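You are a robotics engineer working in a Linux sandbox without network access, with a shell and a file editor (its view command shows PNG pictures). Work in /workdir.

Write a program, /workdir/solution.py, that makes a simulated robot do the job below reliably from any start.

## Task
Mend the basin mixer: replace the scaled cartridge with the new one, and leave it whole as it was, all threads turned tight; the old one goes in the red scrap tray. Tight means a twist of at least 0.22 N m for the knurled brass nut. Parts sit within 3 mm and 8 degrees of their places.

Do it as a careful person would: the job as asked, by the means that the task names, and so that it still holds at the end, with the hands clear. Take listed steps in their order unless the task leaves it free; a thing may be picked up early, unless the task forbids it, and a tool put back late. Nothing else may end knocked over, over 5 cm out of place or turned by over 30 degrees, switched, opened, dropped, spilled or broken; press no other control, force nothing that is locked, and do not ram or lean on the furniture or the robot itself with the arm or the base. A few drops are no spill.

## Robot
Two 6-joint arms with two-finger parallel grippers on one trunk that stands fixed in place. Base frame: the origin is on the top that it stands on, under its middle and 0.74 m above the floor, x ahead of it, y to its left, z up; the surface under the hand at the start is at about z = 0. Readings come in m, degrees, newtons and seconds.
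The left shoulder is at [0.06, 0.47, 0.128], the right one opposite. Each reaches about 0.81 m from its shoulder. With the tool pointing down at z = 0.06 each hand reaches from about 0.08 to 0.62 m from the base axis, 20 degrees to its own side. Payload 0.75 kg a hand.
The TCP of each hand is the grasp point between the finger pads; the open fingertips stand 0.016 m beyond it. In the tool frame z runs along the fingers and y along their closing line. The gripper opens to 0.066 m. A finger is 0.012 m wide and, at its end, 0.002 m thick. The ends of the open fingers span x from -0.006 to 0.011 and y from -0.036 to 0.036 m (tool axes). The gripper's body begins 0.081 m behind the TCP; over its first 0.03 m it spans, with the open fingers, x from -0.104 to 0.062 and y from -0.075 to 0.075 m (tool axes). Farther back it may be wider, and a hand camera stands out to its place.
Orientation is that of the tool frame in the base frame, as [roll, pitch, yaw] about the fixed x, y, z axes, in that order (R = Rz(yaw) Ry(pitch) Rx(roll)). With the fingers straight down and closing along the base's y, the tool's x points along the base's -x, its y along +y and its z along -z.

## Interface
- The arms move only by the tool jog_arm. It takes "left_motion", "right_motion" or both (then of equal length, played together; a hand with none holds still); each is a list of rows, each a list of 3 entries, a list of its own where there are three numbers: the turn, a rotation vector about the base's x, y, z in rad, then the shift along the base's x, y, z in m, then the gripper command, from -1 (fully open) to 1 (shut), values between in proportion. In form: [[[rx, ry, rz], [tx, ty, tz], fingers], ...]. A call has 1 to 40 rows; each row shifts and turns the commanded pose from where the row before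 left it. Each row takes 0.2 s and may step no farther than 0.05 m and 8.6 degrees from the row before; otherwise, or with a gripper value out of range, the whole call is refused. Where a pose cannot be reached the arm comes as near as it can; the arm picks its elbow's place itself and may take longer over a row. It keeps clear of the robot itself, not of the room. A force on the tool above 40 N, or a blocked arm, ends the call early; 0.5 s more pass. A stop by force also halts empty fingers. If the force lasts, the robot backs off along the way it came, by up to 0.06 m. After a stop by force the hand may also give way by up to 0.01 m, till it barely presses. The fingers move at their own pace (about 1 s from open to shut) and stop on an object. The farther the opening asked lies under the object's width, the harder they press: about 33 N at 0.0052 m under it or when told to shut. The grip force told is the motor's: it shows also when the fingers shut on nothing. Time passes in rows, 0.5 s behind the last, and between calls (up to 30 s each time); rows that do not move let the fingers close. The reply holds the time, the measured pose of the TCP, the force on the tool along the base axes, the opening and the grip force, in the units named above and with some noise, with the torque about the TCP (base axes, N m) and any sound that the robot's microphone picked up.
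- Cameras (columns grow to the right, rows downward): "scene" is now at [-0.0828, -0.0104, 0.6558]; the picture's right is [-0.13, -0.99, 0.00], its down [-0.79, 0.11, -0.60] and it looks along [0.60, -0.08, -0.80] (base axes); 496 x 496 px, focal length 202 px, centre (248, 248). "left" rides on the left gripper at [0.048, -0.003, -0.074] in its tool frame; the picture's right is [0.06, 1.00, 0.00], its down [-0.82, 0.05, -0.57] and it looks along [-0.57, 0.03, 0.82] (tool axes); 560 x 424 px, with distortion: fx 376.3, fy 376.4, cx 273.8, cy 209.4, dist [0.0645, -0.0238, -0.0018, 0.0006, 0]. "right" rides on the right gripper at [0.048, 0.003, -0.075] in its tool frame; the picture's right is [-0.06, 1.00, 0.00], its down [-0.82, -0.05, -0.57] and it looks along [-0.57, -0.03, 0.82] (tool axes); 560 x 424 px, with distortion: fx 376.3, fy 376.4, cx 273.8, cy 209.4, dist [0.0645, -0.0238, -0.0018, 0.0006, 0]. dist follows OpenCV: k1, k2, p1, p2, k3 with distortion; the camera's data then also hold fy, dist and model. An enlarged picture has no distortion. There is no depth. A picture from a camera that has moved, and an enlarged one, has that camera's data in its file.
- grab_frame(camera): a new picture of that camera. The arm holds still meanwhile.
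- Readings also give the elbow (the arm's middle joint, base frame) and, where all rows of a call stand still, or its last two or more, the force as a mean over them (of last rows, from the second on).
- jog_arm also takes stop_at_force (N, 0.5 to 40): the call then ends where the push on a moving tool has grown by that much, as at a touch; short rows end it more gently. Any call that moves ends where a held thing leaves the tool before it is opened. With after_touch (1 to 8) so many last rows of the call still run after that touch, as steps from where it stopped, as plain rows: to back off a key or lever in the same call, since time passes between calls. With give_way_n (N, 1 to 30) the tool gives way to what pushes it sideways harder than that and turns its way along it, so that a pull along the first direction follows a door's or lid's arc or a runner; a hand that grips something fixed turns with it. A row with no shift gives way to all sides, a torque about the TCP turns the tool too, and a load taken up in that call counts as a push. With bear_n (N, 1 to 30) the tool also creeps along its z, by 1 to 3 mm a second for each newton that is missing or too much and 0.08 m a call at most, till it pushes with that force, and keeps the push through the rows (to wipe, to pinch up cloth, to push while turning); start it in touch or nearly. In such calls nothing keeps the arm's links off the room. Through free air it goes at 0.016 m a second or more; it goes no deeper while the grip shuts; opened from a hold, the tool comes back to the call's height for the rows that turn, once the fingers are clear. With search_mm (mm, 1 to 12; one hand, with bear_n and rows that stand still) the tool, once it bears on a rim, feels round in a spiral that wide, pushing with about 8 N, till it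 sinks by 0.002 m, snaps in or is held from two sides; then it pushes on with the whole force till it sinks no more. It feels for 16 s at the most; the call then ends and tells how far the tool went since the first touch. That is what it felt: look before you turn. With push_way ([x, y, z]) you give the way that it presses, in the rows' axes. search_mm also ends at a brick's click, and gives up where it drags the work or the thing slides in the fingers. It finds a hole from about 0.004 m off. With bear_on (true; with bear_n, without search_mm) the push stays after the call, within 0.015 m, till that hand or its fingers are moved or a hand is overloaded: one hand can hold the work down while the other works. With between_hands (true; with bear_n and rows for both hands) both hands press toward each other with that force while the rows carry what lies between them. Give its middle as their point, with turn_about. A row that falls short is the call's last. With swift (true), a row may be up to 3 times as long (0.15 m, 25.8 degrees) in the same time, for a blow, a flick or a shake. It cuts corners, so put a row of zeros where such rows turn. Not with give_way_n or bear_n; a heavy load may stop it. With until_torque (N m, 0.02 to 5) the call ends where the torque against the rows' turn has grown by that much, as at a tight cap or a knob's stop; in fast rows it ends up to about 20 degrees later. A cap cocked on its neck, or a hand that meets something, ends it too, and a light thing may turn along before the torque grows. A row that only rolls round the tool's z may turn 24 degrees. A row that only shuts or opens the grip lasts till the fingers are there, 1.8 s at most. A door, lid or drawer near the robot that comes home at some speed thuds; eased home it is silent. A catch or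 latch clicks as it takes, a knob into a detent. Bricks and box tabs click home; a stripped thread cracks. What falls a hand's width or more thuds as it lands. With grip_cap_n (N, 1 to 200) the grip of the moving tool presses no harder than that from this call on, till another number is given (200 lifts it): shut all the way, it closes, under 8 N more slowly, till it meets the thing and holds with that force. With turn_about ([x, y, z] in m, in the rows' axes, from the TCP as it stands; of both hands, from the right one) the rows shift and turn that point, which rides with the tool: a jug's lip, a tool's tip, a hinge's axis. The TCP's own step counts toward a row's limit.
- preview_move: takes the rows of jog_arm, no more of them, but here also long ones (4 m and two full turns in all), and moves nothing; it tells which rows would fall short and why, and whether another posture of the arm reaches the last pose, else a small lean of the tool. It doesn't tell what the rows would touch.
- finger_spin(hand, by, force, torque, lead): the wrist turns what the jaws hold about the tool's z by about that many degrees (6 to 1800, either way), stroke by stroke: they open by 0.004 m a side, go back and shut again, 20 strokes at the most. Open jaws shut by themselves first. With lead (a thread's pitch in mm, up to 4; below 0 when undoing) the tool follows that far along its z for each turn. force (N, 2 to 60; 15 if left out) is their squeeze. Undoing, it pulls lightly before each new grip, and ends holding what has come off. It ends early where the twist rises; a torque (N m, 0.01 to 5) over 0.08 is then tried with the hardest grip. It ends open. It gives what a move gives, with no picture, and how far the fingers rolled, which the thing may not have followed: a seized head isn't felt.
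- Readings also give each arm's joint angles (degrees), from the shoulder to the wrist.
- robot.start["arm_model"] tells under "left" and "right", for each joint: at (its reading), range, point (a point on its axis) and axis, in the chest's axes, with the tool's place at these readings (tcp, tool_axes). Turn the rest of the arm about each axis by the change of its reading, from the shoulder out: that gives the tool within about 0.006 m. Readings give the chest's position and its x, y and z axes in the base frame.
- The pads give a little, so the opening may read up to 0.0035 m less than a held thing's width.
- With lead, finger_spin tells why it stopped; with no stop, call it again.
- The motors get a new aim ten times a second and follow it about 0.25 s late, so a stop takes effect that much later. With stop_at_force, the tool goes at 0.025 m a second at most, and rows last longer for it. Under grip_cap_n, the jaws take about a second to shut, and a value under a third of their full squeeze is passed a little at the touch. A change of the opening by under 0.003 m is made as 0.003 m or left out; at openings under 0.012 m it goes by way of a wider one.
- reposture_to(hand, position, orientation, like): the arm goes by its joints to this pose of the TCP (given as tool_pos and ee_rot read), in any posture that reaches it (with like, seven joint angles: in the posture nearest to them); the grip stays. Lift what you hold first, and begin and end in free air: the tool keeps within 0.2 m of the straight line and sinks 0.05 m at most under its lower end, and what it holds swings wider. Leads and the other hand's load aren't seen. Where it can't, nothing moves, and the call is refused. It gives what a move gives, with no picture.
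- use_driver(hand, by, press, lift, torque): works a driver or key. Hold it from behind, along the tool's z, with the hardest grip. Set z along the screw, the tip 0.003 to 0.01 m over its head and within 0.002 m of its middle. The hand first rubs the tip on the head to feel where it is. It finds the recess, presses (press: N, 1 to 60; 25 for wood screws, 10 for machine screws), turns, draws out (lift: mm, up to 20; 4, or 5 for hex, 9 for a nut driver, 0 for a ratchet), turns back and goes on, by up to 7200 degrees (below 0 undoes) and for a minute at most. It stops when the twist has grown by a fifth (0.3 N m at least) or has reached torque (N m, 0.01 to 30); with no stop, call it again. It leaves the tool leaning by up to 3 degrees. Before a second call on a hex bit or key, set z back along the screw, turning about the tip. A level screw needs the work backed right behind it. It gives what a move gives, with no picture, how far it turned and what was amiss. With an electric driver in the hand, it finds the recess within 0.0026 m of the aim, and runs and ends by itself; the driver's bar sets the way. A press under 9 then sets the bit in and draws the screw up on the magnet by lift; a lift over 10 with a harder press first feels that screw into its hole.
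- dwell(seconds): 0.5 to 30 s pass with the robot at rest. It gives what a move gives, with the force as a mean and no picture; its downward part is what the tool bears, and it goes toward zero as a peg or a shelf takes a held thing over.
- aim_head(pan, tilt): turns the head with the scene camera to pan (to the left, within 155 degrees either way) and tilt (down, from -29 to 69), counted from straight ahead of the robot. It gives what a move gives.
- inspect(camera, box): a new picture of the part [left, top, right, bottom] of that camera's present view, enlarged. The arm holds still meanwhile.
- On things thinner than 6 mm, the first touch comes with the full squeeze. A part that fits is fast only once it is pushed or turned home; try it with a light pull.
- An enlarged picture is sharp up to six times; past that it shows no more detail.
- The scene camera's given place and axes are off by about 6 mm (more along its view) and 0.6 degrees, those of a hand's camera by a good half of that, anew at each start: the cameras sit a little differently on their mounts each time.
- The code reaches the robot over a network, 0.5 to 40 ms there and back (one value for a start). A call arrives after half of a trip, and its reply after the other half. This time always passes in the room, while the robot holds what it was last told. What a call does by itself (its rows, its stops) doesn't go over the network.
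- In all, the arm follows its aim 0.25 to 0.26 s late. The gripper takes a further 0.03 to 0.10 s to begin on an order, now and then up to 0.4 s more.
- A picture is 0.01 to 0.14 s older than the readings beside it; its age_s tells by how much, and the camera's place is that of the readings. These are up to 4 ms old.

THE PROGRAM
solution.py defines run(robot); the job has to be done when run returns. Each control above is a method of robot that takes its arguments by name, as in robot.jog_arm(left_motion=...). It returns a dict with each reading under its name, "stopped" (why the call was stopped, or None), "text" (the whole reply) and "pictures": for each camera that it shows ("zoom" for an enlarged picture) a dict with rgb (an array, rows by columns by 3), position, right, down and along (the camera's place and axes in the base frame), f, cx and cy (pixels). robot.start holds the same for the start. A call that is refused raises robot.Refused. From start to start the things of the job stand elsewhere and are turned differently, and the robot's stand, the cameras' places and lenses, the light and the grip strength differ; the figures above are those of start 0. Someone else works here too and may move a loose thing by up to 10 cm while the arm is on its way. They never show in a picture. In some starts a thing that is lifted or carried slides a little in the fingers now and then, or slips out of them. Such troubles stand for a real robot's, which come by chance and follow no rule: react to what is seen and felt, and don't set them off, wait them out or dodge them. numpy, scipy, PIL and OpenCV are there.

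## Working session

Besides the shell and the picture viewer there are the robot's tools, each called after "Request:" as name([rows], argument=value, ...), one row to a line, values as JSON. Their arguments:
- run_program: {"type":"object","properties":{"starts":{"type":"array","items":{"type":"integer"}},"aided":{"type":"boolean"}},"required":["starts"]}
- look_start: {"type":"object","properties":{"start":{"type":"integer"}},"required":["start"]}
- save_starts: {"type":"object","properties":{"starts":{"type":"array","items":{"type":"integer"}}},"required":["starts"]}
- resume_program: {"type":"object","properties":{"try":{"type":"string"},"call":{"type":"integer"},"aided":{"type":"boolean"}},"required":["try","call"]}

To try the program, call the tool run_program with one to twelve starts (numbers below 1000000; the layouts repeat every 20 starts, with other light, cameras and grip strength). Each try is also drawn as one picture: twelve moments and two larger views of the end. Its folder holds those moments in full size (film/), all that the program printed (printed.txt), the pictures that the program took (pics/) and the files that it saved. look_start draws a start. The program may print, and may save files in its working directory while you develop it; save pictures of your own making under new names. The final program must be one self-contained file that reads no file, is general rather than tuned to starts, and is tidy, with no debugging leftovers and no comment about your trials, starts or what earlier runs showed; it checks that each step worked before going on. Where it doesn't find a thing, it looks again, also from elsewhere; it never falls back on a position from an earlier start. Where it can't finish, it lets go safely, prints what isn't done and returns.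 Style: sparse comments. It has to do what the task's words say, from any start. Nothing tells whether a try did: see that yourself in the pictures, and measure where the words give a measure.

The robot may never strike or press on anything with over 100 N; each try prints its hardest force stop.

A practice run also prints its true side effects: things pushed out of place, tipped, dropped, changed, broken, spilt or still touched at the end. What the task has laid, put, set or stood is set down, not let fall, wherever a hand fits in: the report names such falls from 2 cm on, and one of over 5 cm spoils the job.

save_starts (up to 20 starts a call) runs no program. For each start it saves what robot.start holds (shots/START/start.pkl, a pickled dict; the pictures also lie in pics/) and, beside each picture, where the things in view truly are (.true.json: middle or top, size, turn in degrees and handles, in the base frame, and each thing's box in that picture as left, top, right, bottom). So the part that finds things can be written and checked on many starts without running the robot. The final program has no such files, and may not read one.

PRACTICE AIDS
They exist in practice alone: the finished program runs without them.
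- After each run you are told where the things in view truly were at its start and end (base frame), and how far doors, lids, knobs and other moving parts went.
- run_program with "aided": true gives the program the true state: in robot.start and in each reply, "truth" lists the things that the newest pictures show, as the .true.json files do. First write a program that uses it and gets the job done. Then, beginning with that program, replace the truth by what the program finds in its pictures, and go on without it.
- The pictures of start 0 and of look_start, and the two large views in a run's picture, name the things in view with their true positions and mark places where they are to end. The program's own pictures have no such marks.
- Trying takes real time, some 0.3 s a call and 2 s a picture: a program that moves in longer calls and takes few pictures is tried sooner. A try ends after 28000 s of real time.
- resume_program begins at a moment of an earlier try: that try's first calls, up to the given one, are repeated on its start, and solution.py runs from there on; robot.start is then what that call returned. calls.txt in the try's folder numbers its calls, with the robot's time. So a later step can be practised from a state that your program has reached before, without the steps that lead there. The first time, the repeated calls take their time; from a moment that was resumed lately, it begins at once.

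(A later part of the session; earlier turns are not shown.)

```bash
cd /workdir && cat src/g_job.py; cat build.sh; cat dev/stage.py
```

```text
# ---------------------------------------------------------------- job

NEAR_STATIONS = [(0, 0.12, 0.27, 8), (-45, 0.06, 0.23, 0), (-100, 0.06, 0.23, 0), (-140, 0.06, 0.23, 0),
                 (0, 0.06, 0.23, 0), (45, 0.06, 0.225, 0), (90, 0.06, 0.225, 0), (30, 0.06, 0.28, -5)]
FAR_STATIONS = [(0, 0.34, 0.41, 26), (0, 0.2, 0.34, 18), (-25, 0.2, 0.31, 22), (0, 0.12, 0.28, 15),
                (25, 0.2, 0.31, 22), (15, 0.27, 0.35, 25)]
TIGHT = 0.28


class Job:
    def __init__(self, robot):
        self.rig = Rig(robot)
        self.scene = Scene(self.rig)
        self.hands = [Hand(self.scene, side) for side in ("left", "right")]
        self.hand = self.fitter = self.hands[0]
        self.lever, self.cover, self.nut, self.old, self.new = self.scene.parts
        self.nut.wound = THREAD
        self.fast, self.sighting = set(), None

    def steps(self):
        yield "find the mixer", self.prepare
        for part in (self.lever, self.cover, self.nut):
            yield f"take off the {part.name}", partial(self.repeat, self.lay_aside, self.is_off, part)
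        yield "put the old cartridge in the tray", partial(self.repeat, self.scrap, self.is_scrapped, self.old)
        for part in (self.new, self.nut, self.cover, self.lever):
            yield f"fit the {part.name}", partial(self.repeat, self.fit, self.is_fitted, part)
        yield "check the tray and clear the hands", self.finish

    def prepare(self):
        for hand in self.hands:
            hand.follow(hand.path([hand.pose, shifted(hand.pose, Z * 0.02), hand.home]))
        self.scene.survey()
        for part in (self.lever, self.cover, self.nut, self.old):
            part.pose = self.scene.seat(part)
        self.hands.sort(key=lambda hand: -norm(hand.shoulder - self.scene.mixer[:3, 3]))
        self.fitter = self.hands[1]
        for hand, stations in zip(self.hands, (FAR_STATIONS, NEAR_STATIONS)):
            if not self.use(hand).calibrate(stations):
                raise Failed("a hand's camera did not make out the mixer")
        self.find(self.new)

    def finish(self):
        self.find(self.old)
        self.repeat(self.scrap, self.is_scrapped, self.old)
        self.hand.park()

    def use(self, hand):
        if hand is not self.hand:
            self.hand.park()
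        self.hand = hand
        return hand

    def is_off(self, part):
        return not self.scene.on_mixer(part.pose)

    def is_scrapped(self, part):
        return self.scene.in_tray(part.middle, 0.012) and part.middle[2] < 0.032

    def is_engaged(self, part):
        miss = inv(self.scene.seat(part)) @ part.pose
        return (norm(miss[:2, 3]) < 2.5 * MM and miss[2, 3] < part.catch - 2 * MM and lean_of(miss) < 9 * DEG
                and (part.round or abs(heading(miss[:, 0])) < 5.5 * DEG))

    def is_fitted(self, part):
        return (self.is_engaged(part) and part.pose[2, 3] < part.seat + 1.7 * MM and lean_of(part.pose) < 4 * DEG
                and (part in self.fast or part not in (self.nut, self.lever)))

    def repeat(self, step, is_done, part):
        """Work at a step until its result is seen, finding the part anew after each mishap."""
        lost = False
        for _ in range(14):
            try:
                if lost:
                    self.unload()
                    self.find(part)
                    lost = False
                if is_done(part):
                    return
                step(part)
            except Retry as trouble:
                print(f"The {part.name}: {trouble}; trying again.")
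                lost = True
        raise Failed(f"too many mishaps with the {part.name}")

    def unload(self):
        """Empty the hand, standing its load on the nearest free spot if that can be done."""
        hand, part = self.hand, self.hand.load
        with suppress(Retry):
            if part and hand.lift():
                held = hand.pose @ hand.hold
                spots = sorted(self.scene.free_spots(part), key=lambda spot: norm(spot - held[:3, 3]))
                for spot in (spot for spot in spots if norm(flat(spot - held[:3, 3])) > 0.08):
                    goal = part.resting(held[:3, :3], spot)
                    above = shifted(goal, Z * 0.022) @ inv(hand.hold)
                    if hand.reaches(above) and hand.spare(above[None], hand.width).min() > 0.01:
                        hand.travel(above)
                        hand.set_down(goal)
                        hand.release()
                        break
        hand.let_go()

    def find(self, part):
        """Look for a part with the head camera, then from close by with a hand's."""
        scene, top = self.scene, apply(self.scene.mixer, Z * 0.14)
        doubted = part.pose is not None and part.pose is self.sighting
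        last, part.pose = top if part.pose is None else part.middle, None
        self.hand.park()
        places = scene.suspects() + [top] * int(0 < norm(last - top) < 0.12)
        fits = self.sightings(part, sorted(places, key=lambda place: norm(place - last)), self.rig.look, [4])
        if doubted or not fits or fits[0][1] < SURE:
            fits = self.sightings(part, [place for *_, place in fits] + scene.hidden_places(), self.peer, [4, 15])
        if fits[0][1] < SEEN:
            raise Failed(f"the {part.name} was not found")
        self.sighting = part.pose = fits[0][0]

    def sightings(self, part, places, look, tilts):
        """The part's fits at one place after another until one is sure, the best first."""
        fits = []
        for place in places:
            view, best = look(place + Z * 0.02, 0.16), (None, 0.0)
            for tilt in tilts:
                best = max(best, self.scene.search(view, part, place, tilt * DEG), key=lambda fit: fit[1])
                if best[1] > SURE:
                    return [(*best, place)] + fits
            fits.append((*best, place))
        return sorted(fits, key=lambda fit: -fit[1])

    def peer(self, point, span):
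        """Look at a point from above with the nearer hand's camera."""
        hand = self.use(min(self.hands, key=lambda hand: norm(hand.shoulder - point)))
        yaw = heading(point - hand.shoulder)
        with suppress(Retry):
            hand.travel(frame(flat(point) + rot(Z * yaw) @ (-0.08, 0, 0.24), hand_turn(yaw)))
        return hand.look(point, span)

    def lay_aside(self, part):
        mixer, shoulder = self.scene.mixer[:3, 3], flat(self.fitter.shoulder)
        anchor = mixer + unit(shoulder - mixer) * 0.13
        spots = [spot for spot in self.scene.free_spots(part) if norm(spot - shoulder) > 0.22]
        spots.sort(key=lambda spot: norm(spot - anchor))
        self.move(part, ([part.resting(self.scene.mixer[:3, :3], spot)] for spot in spots), [self.fitter])

    def scrap(self, part):
        for point in ring(self.scene.mixer[:3, 3], 0.17, 6)[0][::-1]:
            if self.scene.tray is None and point[0] > 0.12:
                self.scene.tray = find_tray(self.peer(point, 0.6))
        if self.scene.tray is None:
            raise Failed("the tray was not found")
        spots = apply(self.scene.tray, [(x, 0, TRAY_FLOOR) for x in (0, -0.02, 0.02)])
        self.move(part, [[frame(spot) for spot in spots]], self.hands)

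    def fit(self, part):
        if not self.is_engaged(part) or part is self.cover or part in self.fast:
            self.move(part, [[self.scene.seat(part)]], [self.fitter])
        elif part is self.nut:
            turn = part.pose[:3, :3].T @ hand_turn(heading(part.middle - self.fitter.shoulder))
            self.use(self.fitter).reach_for(part, frame(Z * part.pinch, turn) @ frame(-PAD * Z))
            if self.fitter.tighten(part) > TIGHT:
                self.fast.add(part)
        else:
            self.use(self.fitter).press(part)
            self.fast.add(part)

    def best_plan(self, part, start, goals, hands):
        return min(((*hand.plan(part, start, goals), hand) for hand in hands), key=lambda plan: plan[0])

    def move(self, part, choices, hands):
        """Take the part to the first choice of goals that can be reached, or else a stage nearer."""
        inverted = lean_of(part.pose) > INVERTED
        for goals in choices:
            _, grasp, goal, hand = self.best_plan(part, part.pose, goals, hands)
            if grasp is not None and not (inverted and goals[0][2, 3] > 0):
                break
        else:
            _, grasp, goal, hand = self.stopover(part, goals, hands)
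        self.take(self.use(hand), part, grasp)
        goal = goal @ frame(turn=rot(Z * heading((grasp @ hand.hold)[:, 0]) * part.round))
        if self.scene.on_mixer(goal):
            hand.travel(shifted(goal, Z * (hand.clear_height() + 9 * MM - part.seat)) @ inv(hand.hold))
            hand.insert(goal)
            if part in (self.new, self.lever) and hand.push_home(PAD, 20 if part is self.lever else 10):
                self.fast.add(part)
        else:
            if self.scene.in_tray(goal[:3, 3]):
                hand.travel(shifted(goal, Z * 0.05) @ inv(hand.hold))
                if not hand.sees_tray(goal[:3, 3]):
                    hand.park()
                    self.scene.tray = find_tray(self.scene.overview())
                    raise Retry("the tray has moved")
            hand.travel(shifted(goal, Z * 0.022) @ inv(hand.hold))
            hand.set_down(goal)
            if inverted and lean_of(goal) < INVERTED:
                hand.tip_over()
        hand.release()

    def take(self, hand, part, grasp):
        hand.reach_for(part, grasp)
        hand.close_on(part)
        self.fast.discard(part)
        if part is self.nut and self.is_engaged(part):
            hand.unscrew(part)
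        elif not hand.lift():
            raise Retry("it is stuck")

    def stopover(self, part, goals, hands):
        """A plan that stands the part where it can be taken on to a goal, or at least rights it."""
        spots = sorted(self.scene.free_spots(part),
                       key=lambda spot: norm(spot - flat(part.middle)) + norm(spot - flat(goals[0][:3, 3])))
        fallen, plans = lean_of(part.pose) > 20 * DEG, []
        for rank, spot in enumerate(spots[:80]):
            onward = min(self.best_plan(part, part.resting(self.scene.mixer[:3, :3], spot), goals, hands)[0], 100)
            if onward < 100 or fallen:
                cost, *plan = self.best_plan(part, part.pose, part.righted(part.pose, spot), self.hands)
                plans.append((cost + onward + 0.1 * rank, *plan))
            if sum(plan[0] < 100 for plan in plans) == 10:
                break
        if fallen and all(plan[0] >= UNFEASIBLE for plan in plans):
            for spot, yaw in product(spots[:24:2], SPINS[::4]):
                stop = part.resting(rot(Z * yaw) @ part.pose[:3, :3], spot)
                cost, *plan = self.best_plan(part, part.pose, [stop], self.hands)
                plans.append((cost + self.best_plan(part, stop, part.righted(stop, spot), self.hands)[0], *plan))
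        if all(plan[0] >= UNFEASIBLE for plan in plans):
            raise Failed(f"the {part.name} is out of reach")
        return min(plans, key=lambda plan: plan[0])


def run(robot):
    job = Job(robot)
    steps = list(job.steps())
    try:
        while steps:
            steps[0][1]()
            del steps[0]
    except (Failed, Retry, robot.Refused) as trouble:
        print(f"Stopped: {trouble}. Not done: {'; '.join(name for name, _ in steps)}.")
        for tidy in (job.unload, job.hand.park):
            with suppress(Retry, robot.Refused):
                tidy()
    else:
        print("The mixer is mended.")
#!/bin/bash
cd /workdir; cat src/*.py "$@" > solution.py; python3 -m py_compile solution.py && wc -l solution.py
# ---- staging by careful placing: turn the laid-aside parts upside down, then let the job recover
import copy
def flipped(part):
    F=frame(Z*part.height,rot(Y*np.pi)); f=copy.copy(part)
    f.hull=apply(F,part.hull); f.centre=apply(F,part.centre); f.grasps=F@part.grasps; f.spun=-part.spun; f.pose=part.pose@F
    f.gap=lambda p: part.gap(apply(F,p))
    def contour(eye):
        p,t=part.contour(apply(F,eye)); return apply(F,p),t@F[:3,:3].T
    f.contour=contour
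    return f,F
def stage_flip(job,part):
    f,F=flipped(part); parts=job.scene.parts; job.scene.parts=[f if p is part else p for p in parts]
    dbg('STAGE flip',part.name)
    try: job.move(f,[[job.scene.seat(f)]],[job.fitter])
    except (Retry,Failed) as e: dbg('STAGE failed',e); job.unload()
    job.scene.parts=parts; part.pose=f.pose@F; job.find(part); dbg('STAGE done')
def stage_side(job,part):
    dbg('STAGE side',part.name)
    spots=sorted(job.scene.free_spots(part),key=lambda s:norm(s-part.middle))
    try: job.move(part,([part.resting(rot(Z*y)@rot(X*90*DEG),s) for y in SPINS[::2]] for s in spots),[job.fitter])
    except (Retry,Failed) as e: dbg('STAGE failed',e); job.unload()
    job.find(part); dbg('STAGE done')
def right(job,part):
    job.repeat(job.fit,lambda p: lean_of(p.pose)<10*DEG,part)
def steps(s):
    yield 'prep',s.prepare
    for part in (s.lever,s.cover,s.nut):
        yield 'off',partial(s.repeat,s.lay_aside,s.is_off,part)
        yield 'flip',partial(stage_flip,s,part)
        yield 'right',partial(right,s,part)
        if part is not s.nut:
            yield 'side',partial(stage_side,s,part)
            yield 'right',partial(right,s,part)
Job.steps=steps
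```

```bash
cd /workdir && ./build.sh dev/harness.py dev/trace.py && cat dev/harness.py dev/trace.py dev/off.py dev/a21.py dev/stat.py sh.sh dev/ed.py; ls runs | tail -20; df -h . | tail -1
```

```text
1742 solution.py


# ================= DEV HARNESS
import pickle, builtins, time, traceback, os
np.set_printoptions(precision=4, suppress=True, linewidth=200)
def dbg(*a):
    with open('out.txt','a') as f: builtins.print(f'[{Logged.n}]',*a,file=f)
class Logged:
    n=0; log=[]; cur=None
    def __init__(s,robot):
        s._r=robot; s.start=robot.start; s.Refused=robot.Refused; Logged.cur=s
        Logged.log.append((0,'start',{},s.pack(robot.start)))
    def pack(s,r):
        q=dict(r); q['pictures']={c:dict(p,rgb=cv2.imencode('.png',p['rgb'])[1]) for c,p in r.get('pictures',{}).items()}
        return q
    def __getattr__(s,name):
        def f(**kw):
            r=getattr(s._r,name)(**kw); Logged.n+=1
            Logged.log.append((Logged.n,name,kw,s.pack(r)))
            if r.get('stopped') and 'as much as was asked' not in r['stopped']: dbg('STOP',r['stopped'][:140])
            if 'heard' in r: dbg('HEARD',r['heard'])
            return r
        return f
_zoom=Rig.zoom
def zoom(s,camera,pose,*a,**k):
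    v=_zoom(s,camera,pose,*a,**k); Logged.log[-1][3]['pose']=pose.copy(); Logged.log[-1][3]['grey']=v.grey; v.n=Logged.n
    return v
Rig.zoom=zoom
def logged(fn):
    def run(robot):
        t=time.process_time(); w=time.time()
        try: fn(Logged(robot))
        except Exception: dbg(traceback.format_exc()); builtins.print('EXC',traceback.format_exc()[-300:])
        dbg('cpu',round(time.process_time()-t,1),'wall',round(time.time()-w))
        pickle.dump(Logged.log,open('log.pkl','wb'))
    return run
import functools
def _st(h):
    p=h.pose; s=f'F={h.force} Tz={h.twist} w={h.width*1e3:.1f} pad={(apply(p,PAD)*1e3).round(1)} tilt={180-lean_of(p)/DEG:.1f}'
    if h.load: s+=f' load={_ps(p@h.hold)}'
    return s
def _ps(p):
    return 'None' if p is None else f'{(p[:3,3]*1e3).round(1)} lean {lean_of(p)/DEG:.1f} yaw {heading(p[:,0])/DEG:.1f}'
_NAMES={'lever':'mixer lever','cover':'chrome cover','nut':'knurled brass nut','old cartridge':'scaled cartridge','new cartridge':'new cartridge'}
def _truth(scene,part):
    for n,name,kw,r in Logged.log[::-1][:1]:
        for t in r.get('truth',[]):
            if t['name']==_NAMES[part.name] and 'centre' in t:
                m=[u for u in Logged.log[0][3]['truth'] if u['name']=='chrome cover'][0]['centre']
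                c=apply(scene.mixer,np.array(t['centre'])-flat(m))
                return f"TRUE c={(c*1e3).round(1)} foot={t['foot_top_z'][0]} tilt={t['tilt']} yaw={t['yaw']}"
    return ''
def _wrap(cls,name,show=None,before=None):
    fn=getattr(cls,name)
    @functools.wraps(fn)
    def g(s,*a,**k):
        t=time.process_time()
        if before: dbg('>',name,before(s,*a,**k))
        try: r=fn(s,*a,**k)
        except (Retry,Failed) as e: dbg('!',name,type(e).__name__,e); raise
        t=time.process_time()-t
        if show: dbg(name,show(s,r,*a,**k),f'cpu {t:.1f}' if t>1 else '')
        return r
    setattr(cls,name,g)
_track=track
def track(view,part,pose,*a,**k):
    r=_track(view,part,pose,*a,**k); track.q=r[1]; Logged.log[view.n][3].setdefault('tracks',[]).append((part.name,pose,r,a[:2],a[3:])); Logged.log[view.n][3]['clear']=np.packbits(view.clear)
    return r
_wrap(Hand,'steer',lambda s,r,local,miss,step=0*X: f'    . miss={(miss*1e3).round(1)} step={norm(step)*1e3:.1f} at={(apply(s.pose,local)*1e3).round(1)} F={s.force} w={s.width*1e3:.1f}')
_wrap(Hand,'roll',lambda s,r,angle,*a,**k: f'    . {angle/DEG:.1f} q6={s.joints(s.reading)[5]/DEG:.1f} '+_st(s))
for _n in('travel','settle','relax','close_on','lift','let_go','back_off','tip_over'): _wrap(Hand,_n,lambda s,r,*a,**k: _st(s))
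_wrap(Hand,'advance',lambda s,r,*a: f'left={r*1e3:.1f} limit={a[4]} '+_st(s))
_wrap(Hand,'examine',lambda s,r,part: f'q={track.q:.2f} {_ps(part.pose)} {_truth(s.scene,part)}')
_wrap(Hand,'feel',lambda s,r: f'q={track.q:.2f} hold={(s.hold[:3,3]*1e3).round(1)} {_ps(s.pose@s.hold)} {_truth(s.scene,s.load)}')
_wrap(Hand,'calibrate',lambda s,r,*a: f'{s.side} {r} {(s.errors[:10]/DEG).round(2)} {(s.errors[10:]*1e3).round(1)}')
_wrap(Hand,'fit_errors',lambda s,r,S,T,n: f'    . {len(S)} {len(T)} {r}')
_wrap(Hand,'reach_for',None,lambda s,part,g: f'{s.side} {part.name} at {_ps(part.pose)} pitch {180-lean_of(g)/DEG:.0f} q={(s.joints(part.pose@g)/DEG).round()}')
_wrap(Hand,'tighten',lambda s,r,*a: f'{r:.2f}')
for _n in('set_down','insert'): _wrap(Hand,_n,None,lambda s,g,*a:_ps(g))
_wrap(Hand,'press',None,lambda s,p:p.name)
_wrap(Scene,'survey',lambda s,r: f'mixer {_ps(s.mixer)} tray {_ps(s.tray)} leaflet {_ps(s.leaflet)}')
_wrap(Job,'find',lambda s,r,part: f'{part.name} {_ps(part.pose)} {_truth(s.scene,part)}')
_wrap(Job,'stopover',lambda s,r,*a: f'{r[0]:.1f} {_ps(r[2])}')
_wrap(Job,'repeat',None,lambda s,step,d,part: f'=========== {step.__name__} {part.name}')
_wrap(Scene,'search',lambda s,r,v,part,place,tilt: f'{(place*1e3).round()} q={r[1]:.2f} {_ps(r[0])} {_truth(s,part)}')
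_wrap(Hand,'push_home',lambda s,r,*a: f'{r}'); _wrap(Hand,'sees_tray',lambda s,r,*a: f'{r}')
_ft=find_tray
def find_tray(v):
    r=_ft(v); dbg('tray',_ps(r)); return r
def print(*a): dbg('PRINT',*a); builtins.print(*a)
run=logged(run)
# offline helpers: exec src, load logs
import glob,pickle,sys,numpy as np,cv2,time
np.set_printoptions(precision=4,suppress=True,linewidth=200)
for _f in sorted(glob.glob('/workdir/src/*.py')): exec(compile(open(_f).read(),_f,'exec'))
def load(d):
    if not d.startswith('runs') and not d.startswith('/'): d='/workdir/runs/'+d
    return pickle.load(open(d+'/log.pkl','rb'))
def unpack(p): return dict(p,rgb=cv2.imdecode(p['rgb'],1)) if p['rgb'].ndim<3 else p
class Fake:
    def __init__(s,L):
        s.start=dict(L[0][3]); s.start['pictures']={c:unpack(p) for c,p in s.start['pictures'].items()}
def views(L,cam):
    st=L[0][3]
    for n,name,kw,r in L:
        if 'left_tool_pos' in r: st=r
        if name=='inspect' and kw['camera']==cam:
            v=View(unpack(r['pictures']['zoom']),r['pose'],r['grey']); v.n=n; v.state=st; v.reply=r
            yield v
def truth(r,name):
    for t in r.get('truth',[]):
        if t['name']==name and 'centre' in t: return t
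def img(v,k=1):
    im=np.clip(v.rgb*115,0,255).astype(np.uint8)[...,::-1].copy()
    return cv2.resize(im,None,fx=k,fy=k,interpolation=cv2.INTER_CUBIC) if k!=1 else im
def dots(im,px,c=(0,255,0),k=1,r=1):
    for p in np.reshape(px,(-1,2)):
        if np.isfinite(p).all() and abs(p).max()<5000: cv2.circle(im,tuple(np.round(((p+.5)*k-.5)*16).astype(int)),int(r*16),c,-1,cv2.LINE_AA,4)
    return im
def label(im,s): cv2.putText(im,str(s),(3,14),0,.5,(0,255,255),1,cv2.LINE_AA); return im
def montage(ims,cols,w,out='/tmp/m.png'):
    ims=[cv2.resize(i,(w,int(i.shape[0]*w/i.shape[1])),interpolation=cv2.INTER_AREA) for i in ims]
    h=max(i.shape[0] for i in ims); rows=-(-len(ims)//cols); M=np.zeros((rows*h,cols*w,3),np.uint8)
    for k,i in enumerate(ims): M[k//cols*h:k//cols*h+i.shape[0],k%cols*w:k%cols*w+w]=i
    cv2.imwrite(out,M)
def plot(series,out='/tmp/m.png',W=1800,H=260):
    ims=[]
    for name,x,ys in series:
        im=np.full((H,W,3),255,np.uint8); x=np.array(x,float); ys=[np.array(y,float) for y in ys]
        lo=min(np.nanmin(y) for y in ys); hi=max(np.nanmax(y) for y in ys)
        px=lambda v:((v-x.min())/(np.ptp(x)+1e-9)*(W-60)+50).astype(int); py=lambda v:(H-15-(v-lo)/(hi-lo+1e-9)*(H-30)).astype(int)
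        st=10**np.floor(np.log10((hi-lo)/2.5+1e-9)); st*=5 if (hi-lo)/st>14 else 1
        for g in np.arange(np.ceil(lo/st),hi/st)*st: cv2.line(im,(50,int(py(g))),(W,int(py(g))),(200,200,200) if abs(g)>1e-9 else (90,90,90)); cv2.putText(im,f'{g:.3g}',(2,int(py(g))+4),0,.4,(0,0,0))
        for g in np.linspace(x.min(),x.max(),16): cv2.putText(im,f'{g:.0f}',(int(px(g))-8,H-2),0,.4,(0,0,0))
        for y,c in zip(ys,[(0,0,255),(255,0,0),(0,150,0),(0,0,0),(200,0,200)]): cv2.polylines(im,[np.c_[px(x),py(y)].astype(np.int32)],False,c,1,cv2.LINE_AA)
        cv2.putText(im,name,(60,12),0,.5,(0,0,0)); ims.append(im)
    cv2.imwrite(out,np.vstack(ims))
# a21.py RUN n n n ... : pictures with tracker results drawn
exec(open('/workdir/dev/off.py').read())
ims=[]; P={p.name:p for p in make_parts()}
for arg in sys.argv[3:]:
    run,ns=arg.split(':'); ns=[int(n) for n in ns.split(',')]
    L=load(run)
    V=sorted([v for c in('left','right','scene') for v in views(L,c) if v.n in ns],key=lambda v:v.n)
    for v in V:
        im=img(v); s=''
        T=v.reply.get('tracks',[])
        if T:
            name,p0,(pose,q),*_=max(T,key=lambda t:t[2][1])
            pts,_=P[name].contour(apply(inv(pose),v.pose[:3,3])); dots(im,v.project(apply(pose,pts))); s=f'{name} {q:.2f}'
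        ims.append(label(im,f'{run[-3:]} {v.n} {s}'))
montage(ims,int(sys.argv[1]),int(sys.argv[2]))
# stat.py RUNPREFIX : per-run force and accuracy statistics
import sys,glob,re,pickle,numpy as np
for d in sorted(glob.glob(f'/workdir/runs/{sys.argv[1]}*')):
    try: L=open(d+'/out.txt').read().split('\n')
    except OSError: continue
    ph=None; F={}; Q=[]; tq=[]; calls={}; n0=0; pr=[]; ins={}
    for l in L:
        m=re.match(r'\[(\d+)\]',l)
        if not m: continue
        n=int(m[1])
        if '=====' in l: w=l.split('= ')[1].split(); ph=w[0][0]+'.'+w[1][:3]; F.setdefault(ph,[])
        m=re.search(r'F=\[\s*(\S+)\s+(\S+)\s+(\S+)\s*\]',l)
        if m and ph: F[ph].append(float(m[3]))
        m=re.search(r'(examine|feel) q=(\S+)',l)
        if m: Q.append((float(m[2]),n,m[1][0]))
        m=re.search(r'\] tighten (\S+)',l)
        if m: tq.append(m[1])
        if 'PRINT' in l and 'mended' not in l: pr.append(f'{n}:'+l.split('PRINT ')[1].replace('The ','').replace('; trying again.','')[:60])
        if '> press' in l: pr.append(f'{n}:press')
    g=lambda k,f: f'{f(F[k]):.0f}' if F.get(k) else '-'
    print(d.split('start')[-1],'calls',n,'pull',g('l.lev',min),g('l.nut',min),g('s.old',min),'push',g('f.new',max),g('f.nut',max),g('f.cov',max),g('f.lev',max),'T',*tq,'minq',*[f'{q}{k}@{n}' for q,n,k in sorted(Q)[:2]],'|',*[p for p in pr if 'tray has' not in p or len(sys.argv)<3][:7])
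#!/bin/bash
# sh.sh RUN [from to] : compact log; with a call range also the fine steps
f=$(ls -d /workdir/runs/*$1 | tail -1)/out.txt
if [ -z "$2" ]; then grep -v '    \. ' $f; else awk -F'[][]' -v a=$2 -v b=$3 '$2+0>=a && $2+0<=b' $f; fi | sed -e 's/  */ /g; s/\[ /[/g; s/ \]/]/g; s/\. \. /. /; s/steer \. //' | cut -c1-170
def sub(f,a,b):
    f='/workdir/src/'+f+'.py' if '/' not in f else f
    s=open(f).read(); assert s.count(a)==1,(f,a,s.count(a)); open(f,'w').write(s.replace(a,b))
def between(f,a,z,b):
    f='/workdir/src/'+f+'.py' if '/' not in f else f
    s=open(f).read(); i=s.index(a); j=s.index(z,i) if z else len(s); open(f,'w').write(s[:i]+b+s[j:])
020_start128
020_start129
020_start130
020_start131
020_start134
021_start140
021_start141
021_start144
021_start145
021_start146
021_start147
021_start149
021_start150
021_start152
021_start153
021_start154
021_start155
022_start161
022_start165
022_start174
/dev/vda        252G  3.6G   78G   5% /
```

Request:
run_program(starts=[181,194,187], aided=true)

```text
start 181: the program ran to its end; ended at 716 s after 644 calls; force stops 0; side effects: none; picture: runs/023_start181/film.png
truly, at the start (base frame, m): new cartridge middle [0.224, -0.046, 0.035], turned -108.0 degrees; chrome cover middle [0.255, 0.1, 0.138], turned -90.0 degrees; mixer lever middle [0.255, 0.135, 0.167], turned -90.0 degrees; red scrap tray top [0.317, -0.141, 0.004], turned 6.0 degrees; mixer leaflet middle [0.595, 0.071, 0.133], turned -72.0 degrees
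truly, at the end (base frame, m): chrome cover middle [0.255, 0.1, 0.138], turned -80.0 degrees; mixer lever middle [0.254, 0.134, 0.167], turned -88.0 degrees; scaled cartridge middle [0.336, -0.141, 0.039], turned -88.0 degrees; red scrap tray top [0.317, -0.141, 0.004], turned 6.0 degrees; red scrap tray middle [0.317, -0.141, 0.014], turned 6.0 degrees
The mixer is mended.

start 194: the program ran to its end; ended at 769 s after 646 calls; force stops 0; side effects: none; picture: runs/023_start194/film.png
truly, at the start (base frame, m): new cartridge middle [0.416, -0.12, 0.035], turned 13.0 degrees; chrome cover middle [0.305, 0.0, 0.138], turned -90.0 degrees; mixer lever middle [0.305, 0.034, 0.167], turned -90.0 degrees; red scrap tray top [0.277, -0.188, 0.004], turned -106.0 degrees; red scrap tray middle [0.277, -0.188, 0.014], turned -106.0 degrees; mixer leaflet middle [0.609, -0.002, 0.133], turned -87.0 degrees
truly, at the end (base frame, m): chrome cover middle [0.305, 0.001, 0.138], turned -90.0 degrees; mixer lever middle [0.303, 0.034, 0.167], turned -87.0 degrees; scaled cartridge middle [0.271, -0.209, 0.039], turned -90.0 degrees; red scrap tray top [0.277, -0.188, 0.004], turned -106.0 degrees; red scrap tray middle [0.277, -0.188, 0.014], turned -106.0 degrees
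The new cartridge: the fingers missed it; trying again.
The new cartridge: the fingers missed it; trying again.
The new cartridge: the fingers missed it; trying again.
The mixer is mended.

start 187: the program ran to its end; ended at 703 s after 587 calls; force stops 0; side effects: none; picture: runs/023_start187/film.png
truly, at the start (base frame, m): new cartridge middle [0.169, -0.193, 0.035], turned 16.0 degrees; chrome cover middle [0.305, 0.1, 0.138], turned -90.0 degrees; mixer lever middle [0.305, 0.134, 0.167], turned -90.0 degrees; red scrap tray top [0.393, -0.067, 0.004], turned 84.0 degrees; red scrap tray middle [0.393, -0.067, 0.014], turned 84.0 degrees; mixer leaflet middle [0.668, 0.108, 0.133], turned -93.0 degrees
truly, at the end (base frame, m): chrome cover middle [0.305, 0.1, 0.138], turned -89.0 degrees; mixer lever middle [0.305, 0.134, 0.167], turned -90.0 degrees; scaled cartridge middle [0.394, -0.047, 0.039], turned -1.0 degrees; red scrap tray top [0.393, -0.067, 0.004], turned 84.0 degrees
The mixer is mended.
```

```bash
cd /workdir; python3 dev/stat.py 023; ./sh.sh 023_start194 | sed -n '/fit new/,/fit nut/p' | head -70
```

```text
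181 calls 644 pull -19 -4 -13 push 14 10 8 24 T 0.43 minq 0.85f@247 0.89e@220 | 620:press
187 calls 587 pull -20 -3 -18 push 11 8 15 20 T 0.47 minq 0.9f@244 0.91e@126 |
194 calls 646 pull -21 -6 -15 push 13 6 9 19 T 0.53 minq 0.92e@399 0.92f@537 | 297:new cartridge: the fingers missed it 320:new cartridge: the fingers missed it 341:new cartridge: the fingers missed it 621:press
[248] > repeat =========== fit new cartridge
[248] stopover 1.8 [160. -90. 0.] lean 0.0 yaw 0.0 cpu 3.5
[248] > reach_for right new cartridge at [417. -112. -0.] lean 0.0 yaw 0.0 pitch 0 q=[45. 46. 60. 0. 73. -15.]
[249] travel F=[-4.5 -4.4 -1.] Tz=0.0 w=39.6 pad=[416.3 -113.6 93.6] tilt=0.2 
[251] examine q=0.94 [417. -111.5 -1.1] lean 0.2 yaw 0.0 TRUE c=[416.6 -111.7 35.] foot=0.0 tilt=0 yaw=13.0 
[253] settle F=[1.5 1.2 1.3] Tz=-0.03 w=39.6 pad=[416.7 -111.9 78.9] tilt=0.1 
[262] advance left=-0.2 limit=9 F=[0.5 0.2 1.9] Tz=0.01 w=39.6 pad=[416.6 -111.4 41.7] tilt=0.3 
[263] close_on F=[0.4 0.6 6.1] Tz=0.0 w=23.6 pad=[416.4 -111.5 40.4] tilt=0.3 load=[416.7 -111.3 -1.1] lean 0.2 yaw 0.0 
[270] advance left=0.6 limit=32 F=[-0.1 -0.8 -2.4] Tz=-0.02 w=23.6 pad=[417.6 -111.4 51.7] tilt=0.3 load=[417.6 -111.6 10.3] lean 0.5 yaw -0.0 
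[270] lift F=[-0.1 -0.8 -2.4] Tz=-0.02 w=23.6 pad=[417.6 -111.4 51.7] tilt=0.3 load=[417.6 -111.6 10.3] lean 0.5 yaw -0.0 
[271] travel F=[0.5 0.1 1.5] Tz=-0.01 w=23.6 pad=[161.2 -89.9 69.8] tilt=0.9 load=[161.3 -89.3 28.3] lean 0.6 yaw 0.0 
[271] > set_down [160. -90. 0.] lean 0.0 yaw 0.2
[273] feel q=0.93 hold=[2.7 -0.1 53.8] [161. -89.5 27.8] lean 0.5 yaw 0.0 TRUE c=[162.6 -90.4 63.] foot=0.028 tilt=1 yaw=13.0 
[274] settle F=[-0.6 0.6 1.2] Tz=-0.02 w=23.6 pad=[159.8 -90.6 51.4] tilt=0.4 load=[159.9 -90.5 9.6] lean 0.2 yaw -0.1 
[276] advance left=0.6 limit=10 F=[-0.1 0.9 0.6] Tz=-0.04 w=23.6 pad=[159.3 -90.3 46.4] tilt=0.4 load=[159.5 -90.2 4.6] lean 0.2 yaw -0.2 
[279] advance left=7.6 limit=4.5 F=[-0.5 -1.7 9.] Tz=-0.02 w=23.6 pad=[159.6 -89.4 41.4] tilt=0.5 load=[159.8 -89.3 -0.4] lean 0.1 yaw -0.2 
[280] relax F=[0.3 -0.8 1.4] Tz=-0.02 w=23.6 pad=[159.4 -90.5 41.3] tilt=0.2 
[282] back_off F=[-0.1 0.8 -3.5] Tz=0.03 w=39.6 pad=[159.7 -93.2 79.7] tilt=1.2 
[284] examine q=0.95 [159.8 -91. -0.6] lean 0.1 yaw -0.2 TRUE c=[161.6 -91.4 35.] foot=0.0 tilt=0 yaw=13.0 
[285] travel F=[-1. 1. -1.9] Tz=0.0 w=39.6 pad=[275.6 -469.1 289.6] tilt=0.1 
[285] > reach_for left new cartridge at [159.8 -91. -0.6] lean 0.1 yaw -0.2 pitch 0 q=[-80. 62. 31. -0. 87. -94.]
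[286] travel F=[-1.2 8.7 -1.3] Tz=0.0 w=41.0 pad=[160.3 -89.9 92.] tilt=0.9 
[288] examine q=0.97 [161.3 -91. -0.7] lean 0.1 yaw -0.2 TRUE c=[161.6 -91.4 35.] foot=0.0 tilt=0 yaw=13.0 
[290] settle F=[-1.2 4.7 0.3] Tz=0.01 w=41.0 pad=[161.2 -91. 78.8] tilt=0.5 
[296] advance left=-0.9 limit=9 F=[1. -10.4 1.8] Tz=-0.01 w=41.0 pad=[160.7 -89.3 41.4] tilt=0.8 
[297] ! close_on Retry the fingers missed it
[297] PRINT The new cartridge: the fingers missed it; trying again.
[297] relax F=[2. -11.3 0.9] Tz=0.02 w=33.4 pad=[160.5 -88.5 37.8] tilt=0.8 
[299] back_off F=[-1.3 8. -0.6] Tz=0.01 w=66.0 pad=[160.9 -91.4 87.2] tilt=0.5 
[299] let_go F=[-1.3 8. -0.6] Tz=0.01 w=66.0 pad=[160.9 -91.4 87.2] tilt=0.5 
[300] travel F=[-1.3 -0.4 -2.1] Tz=0.04 w=66.0 pad=[274.1 469.6 290.4] tilt=0.5 
[301] tray [277.5 -180. 0.] lean 0.0 yaw 74.0
[302] search [162. -89. 0.] q=0.96 [163.1 -85.3 0.2] lean 0.0 yaw -0.0 TRUE c=[163.6 -85.4 35.] foot=0.0 tilt=0 yaw=1.0 
[302] find new cartridge [163.1 -85.3 0.2] lean 0.0 yaw -0.0 TRUE c=[163.6 -85.4 35.] foot=0.0 tilt=0 yaw=1.0 
[302] > reach_for left new cartridge at [163.1 -85.3 0.2] lean 0.0 yaw -0.0 pitch 0 q=[-79. 61. 33. 0. 86. -34.]
[303] travel F=[-1.8 9.3 -0.7] Tz=-0.02 w=41.0 pad=[161.1 -83.7 93.2] tilt=1.0 
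[305] examine q=0.96 [163.5 -85.3 -1.] lean 0.0 yaw -0.0 TRUE c=[163.6 -85.4 35.] foot=0.0 tilt=0 yaw=1.0 
[309] settle F=[-0.4 0. 0.] Tz=-0.01 w=41.0 pad=[163.7 -85. 76.5] tilt=0.3 
[319] advance left=-5.3 limit=9 F=[2.2 -8. 1.1] Tz=-0.01 w=41.0 pad=[163. -83.9 36.7] tilt=0.8 
[320] ! close_on Retry the fingers missed it
[320] PRINT The new cartridge: the fingers missed it; trying again.
[320] relax F=[-0.4 2.9 -0.6] Tz=0.01 w=33.6 pad=[162.5 -83.8 36.8] tilt=0.8 
[322] back_off F=[-1.2 9.6 -0.8] Tz=-0.02 w=66.0 pad=[163.1 -85.7 82.5] tilt=0.0 
[322] let_go F=[-1.2 9.6 -0.8] Tz=-0.02 w=66.0 pad=[163.1 -85.7 82.5] tilt=0.0 
[323] travel F=[-3.1 -0.1 -2.3] Tz=0.03 w=66.0 pad=[274.3 469.4 289.8] tilt=0.4 
[324] tray [277.7 -180.2 0.] lean 0.0 yaw 73.0
[325] search [162. -88. 0.] q=0.96 [163. -85.1 -0.4] lean 0.1 yaw 0.0 TRUE c=[162.6 -85.4 35.] foot=0.0 tilt=0 yaw=1.0 
[325] find new cartridge [163. -85.1 -0.4] lean 0.1 yaw 0.0 TRUE c=[162.6 -85.4 35.] foot=0.0 tilt=0 yaw=1.0 cpu 1.0
[325] > reach_for left new cartridge at [163. -85.1 -0.4] lean 0.1 yaw 0.0 pitch 0 q=[-79. 61. 34. -0. 86. -34.]
[326] travel F=[-1. 9.5 -1.5] Tz=0.02 w=41.0 pad=[164.2 -83.2 91.6] tilt=0.3 
[328] examine q=0.95 [163.1 -84.8 -1.] lean 0.2 yaw 0.0 TRUE c=[162.6 -85.4 35.] foot=0.0 tilt=0 yaw=1.0 
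[331] settle F=[-1.2 7.7 -0.8] Tz=-0.03 w=41.0 pad=[163.5 -84.5 76.9] tilt=0.6 
[340] advance left=-3.7 limit=9 F=[3. -12.5 -0.2] Tz=0.01 w=41.0 pad=[164.2 -84.4 38.3] tilt=1.0 
[341] ! close_on Retry the fingers missed it
[341] PRINT The new cartridge: the fingers missed it; trying again.
[341] relax F=[2.4 -10.3 0.2] Tz=-0.01 w=33.2 pad=[163.1 -84.5 38.5] tilt=0.8 
[343] back_off F=[-1. 9.6 -0.3] Tz=0.01 w=66.0 pad=[163.6 -86.8 88.6] tilt=0.8 
[343] let_go F=[-1. 9.6 -0.3] Tz=0.01 w=66.0 pad=[163.6 -86.8 88.6] tilt=0.8 
[344] travel F=[-0.1 0.3 -2.2] Tz=0.01 w=66.0 pad=[274.6 469.4 290.] tilt=0.5 
[345] tray [277.2 -180.2 0.] lean 0.0 yaw 73.7
[346] search [161. -88. 0.] q=0.96 [162.7 -84.6 -0.3] lean 0.2 yaw 0.0 TRUE c=[162.6 -84.4 35.] foot=0.0 tilt=0 yaw=11.0 
[346] find new cartridge [162.7 -84.6 -0.3] lean 0.2 yaw 0.0 TRUE c=[162.6 -84.4 35.] foot=0.0 tilt=0 yaw=11.0 
[346] > reach_for left new cartridge at [162.7 -84.6 -0.3] lean 0.2 yaw 0.0 pitch 0 q=[-79. 61. 33. -0. 86. -34.]
[347] travel F=[-2.7 9.2 -2.1] Tz=0.03 w=41.0 pad=[164.4 -83.2 93.6] tilt=0.8 
[349] examine q=0.96 [162.9 -84.4 -0.8] lean 0.0 yaw -0.0 TRUE c=[162.6 -84.4 35.] foot=0.0 tilt=0 yaw=11.0 
[353] settle F=[0.5 -3.5 1.6] Tz=-0.03 w=41.0 pad=[163.3 -84.1 76.2] tilt=0.3 
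[360] advance left=-2.4 limit=9 F=[1. -8.5 0.4] Tz=0.01 w=41.0 pad=[162.3 -83.7 39.9] tilt=0.7 
[361] close_on F=[0.8 1.6 1.2] Tz=-0.03 w=23.6 pad=[162.1 -83.1 40.2] tilt=0.8 load=[163.1 -84.2 -0.8] lean 0.0 yaw -0.0 
[366] advance left=-2.3 limit=32 F=[0.1 3.6 -1.7] Tz=-0.04 w=23.6 pad=[162.2 -83.1 54.5] tilt=0.8 load=[163.3 -84.2 13.5] lean 0.1 yaw -0.0 
[366] lift F=[0.1 3.6 -1.7] Tz=-0.04 w=23.6 pad=[162.2 -83.1 54.5] tilt=0.8 load=[163.3 -84.2 13.5] lean 0.1 yaw -0.0 
```

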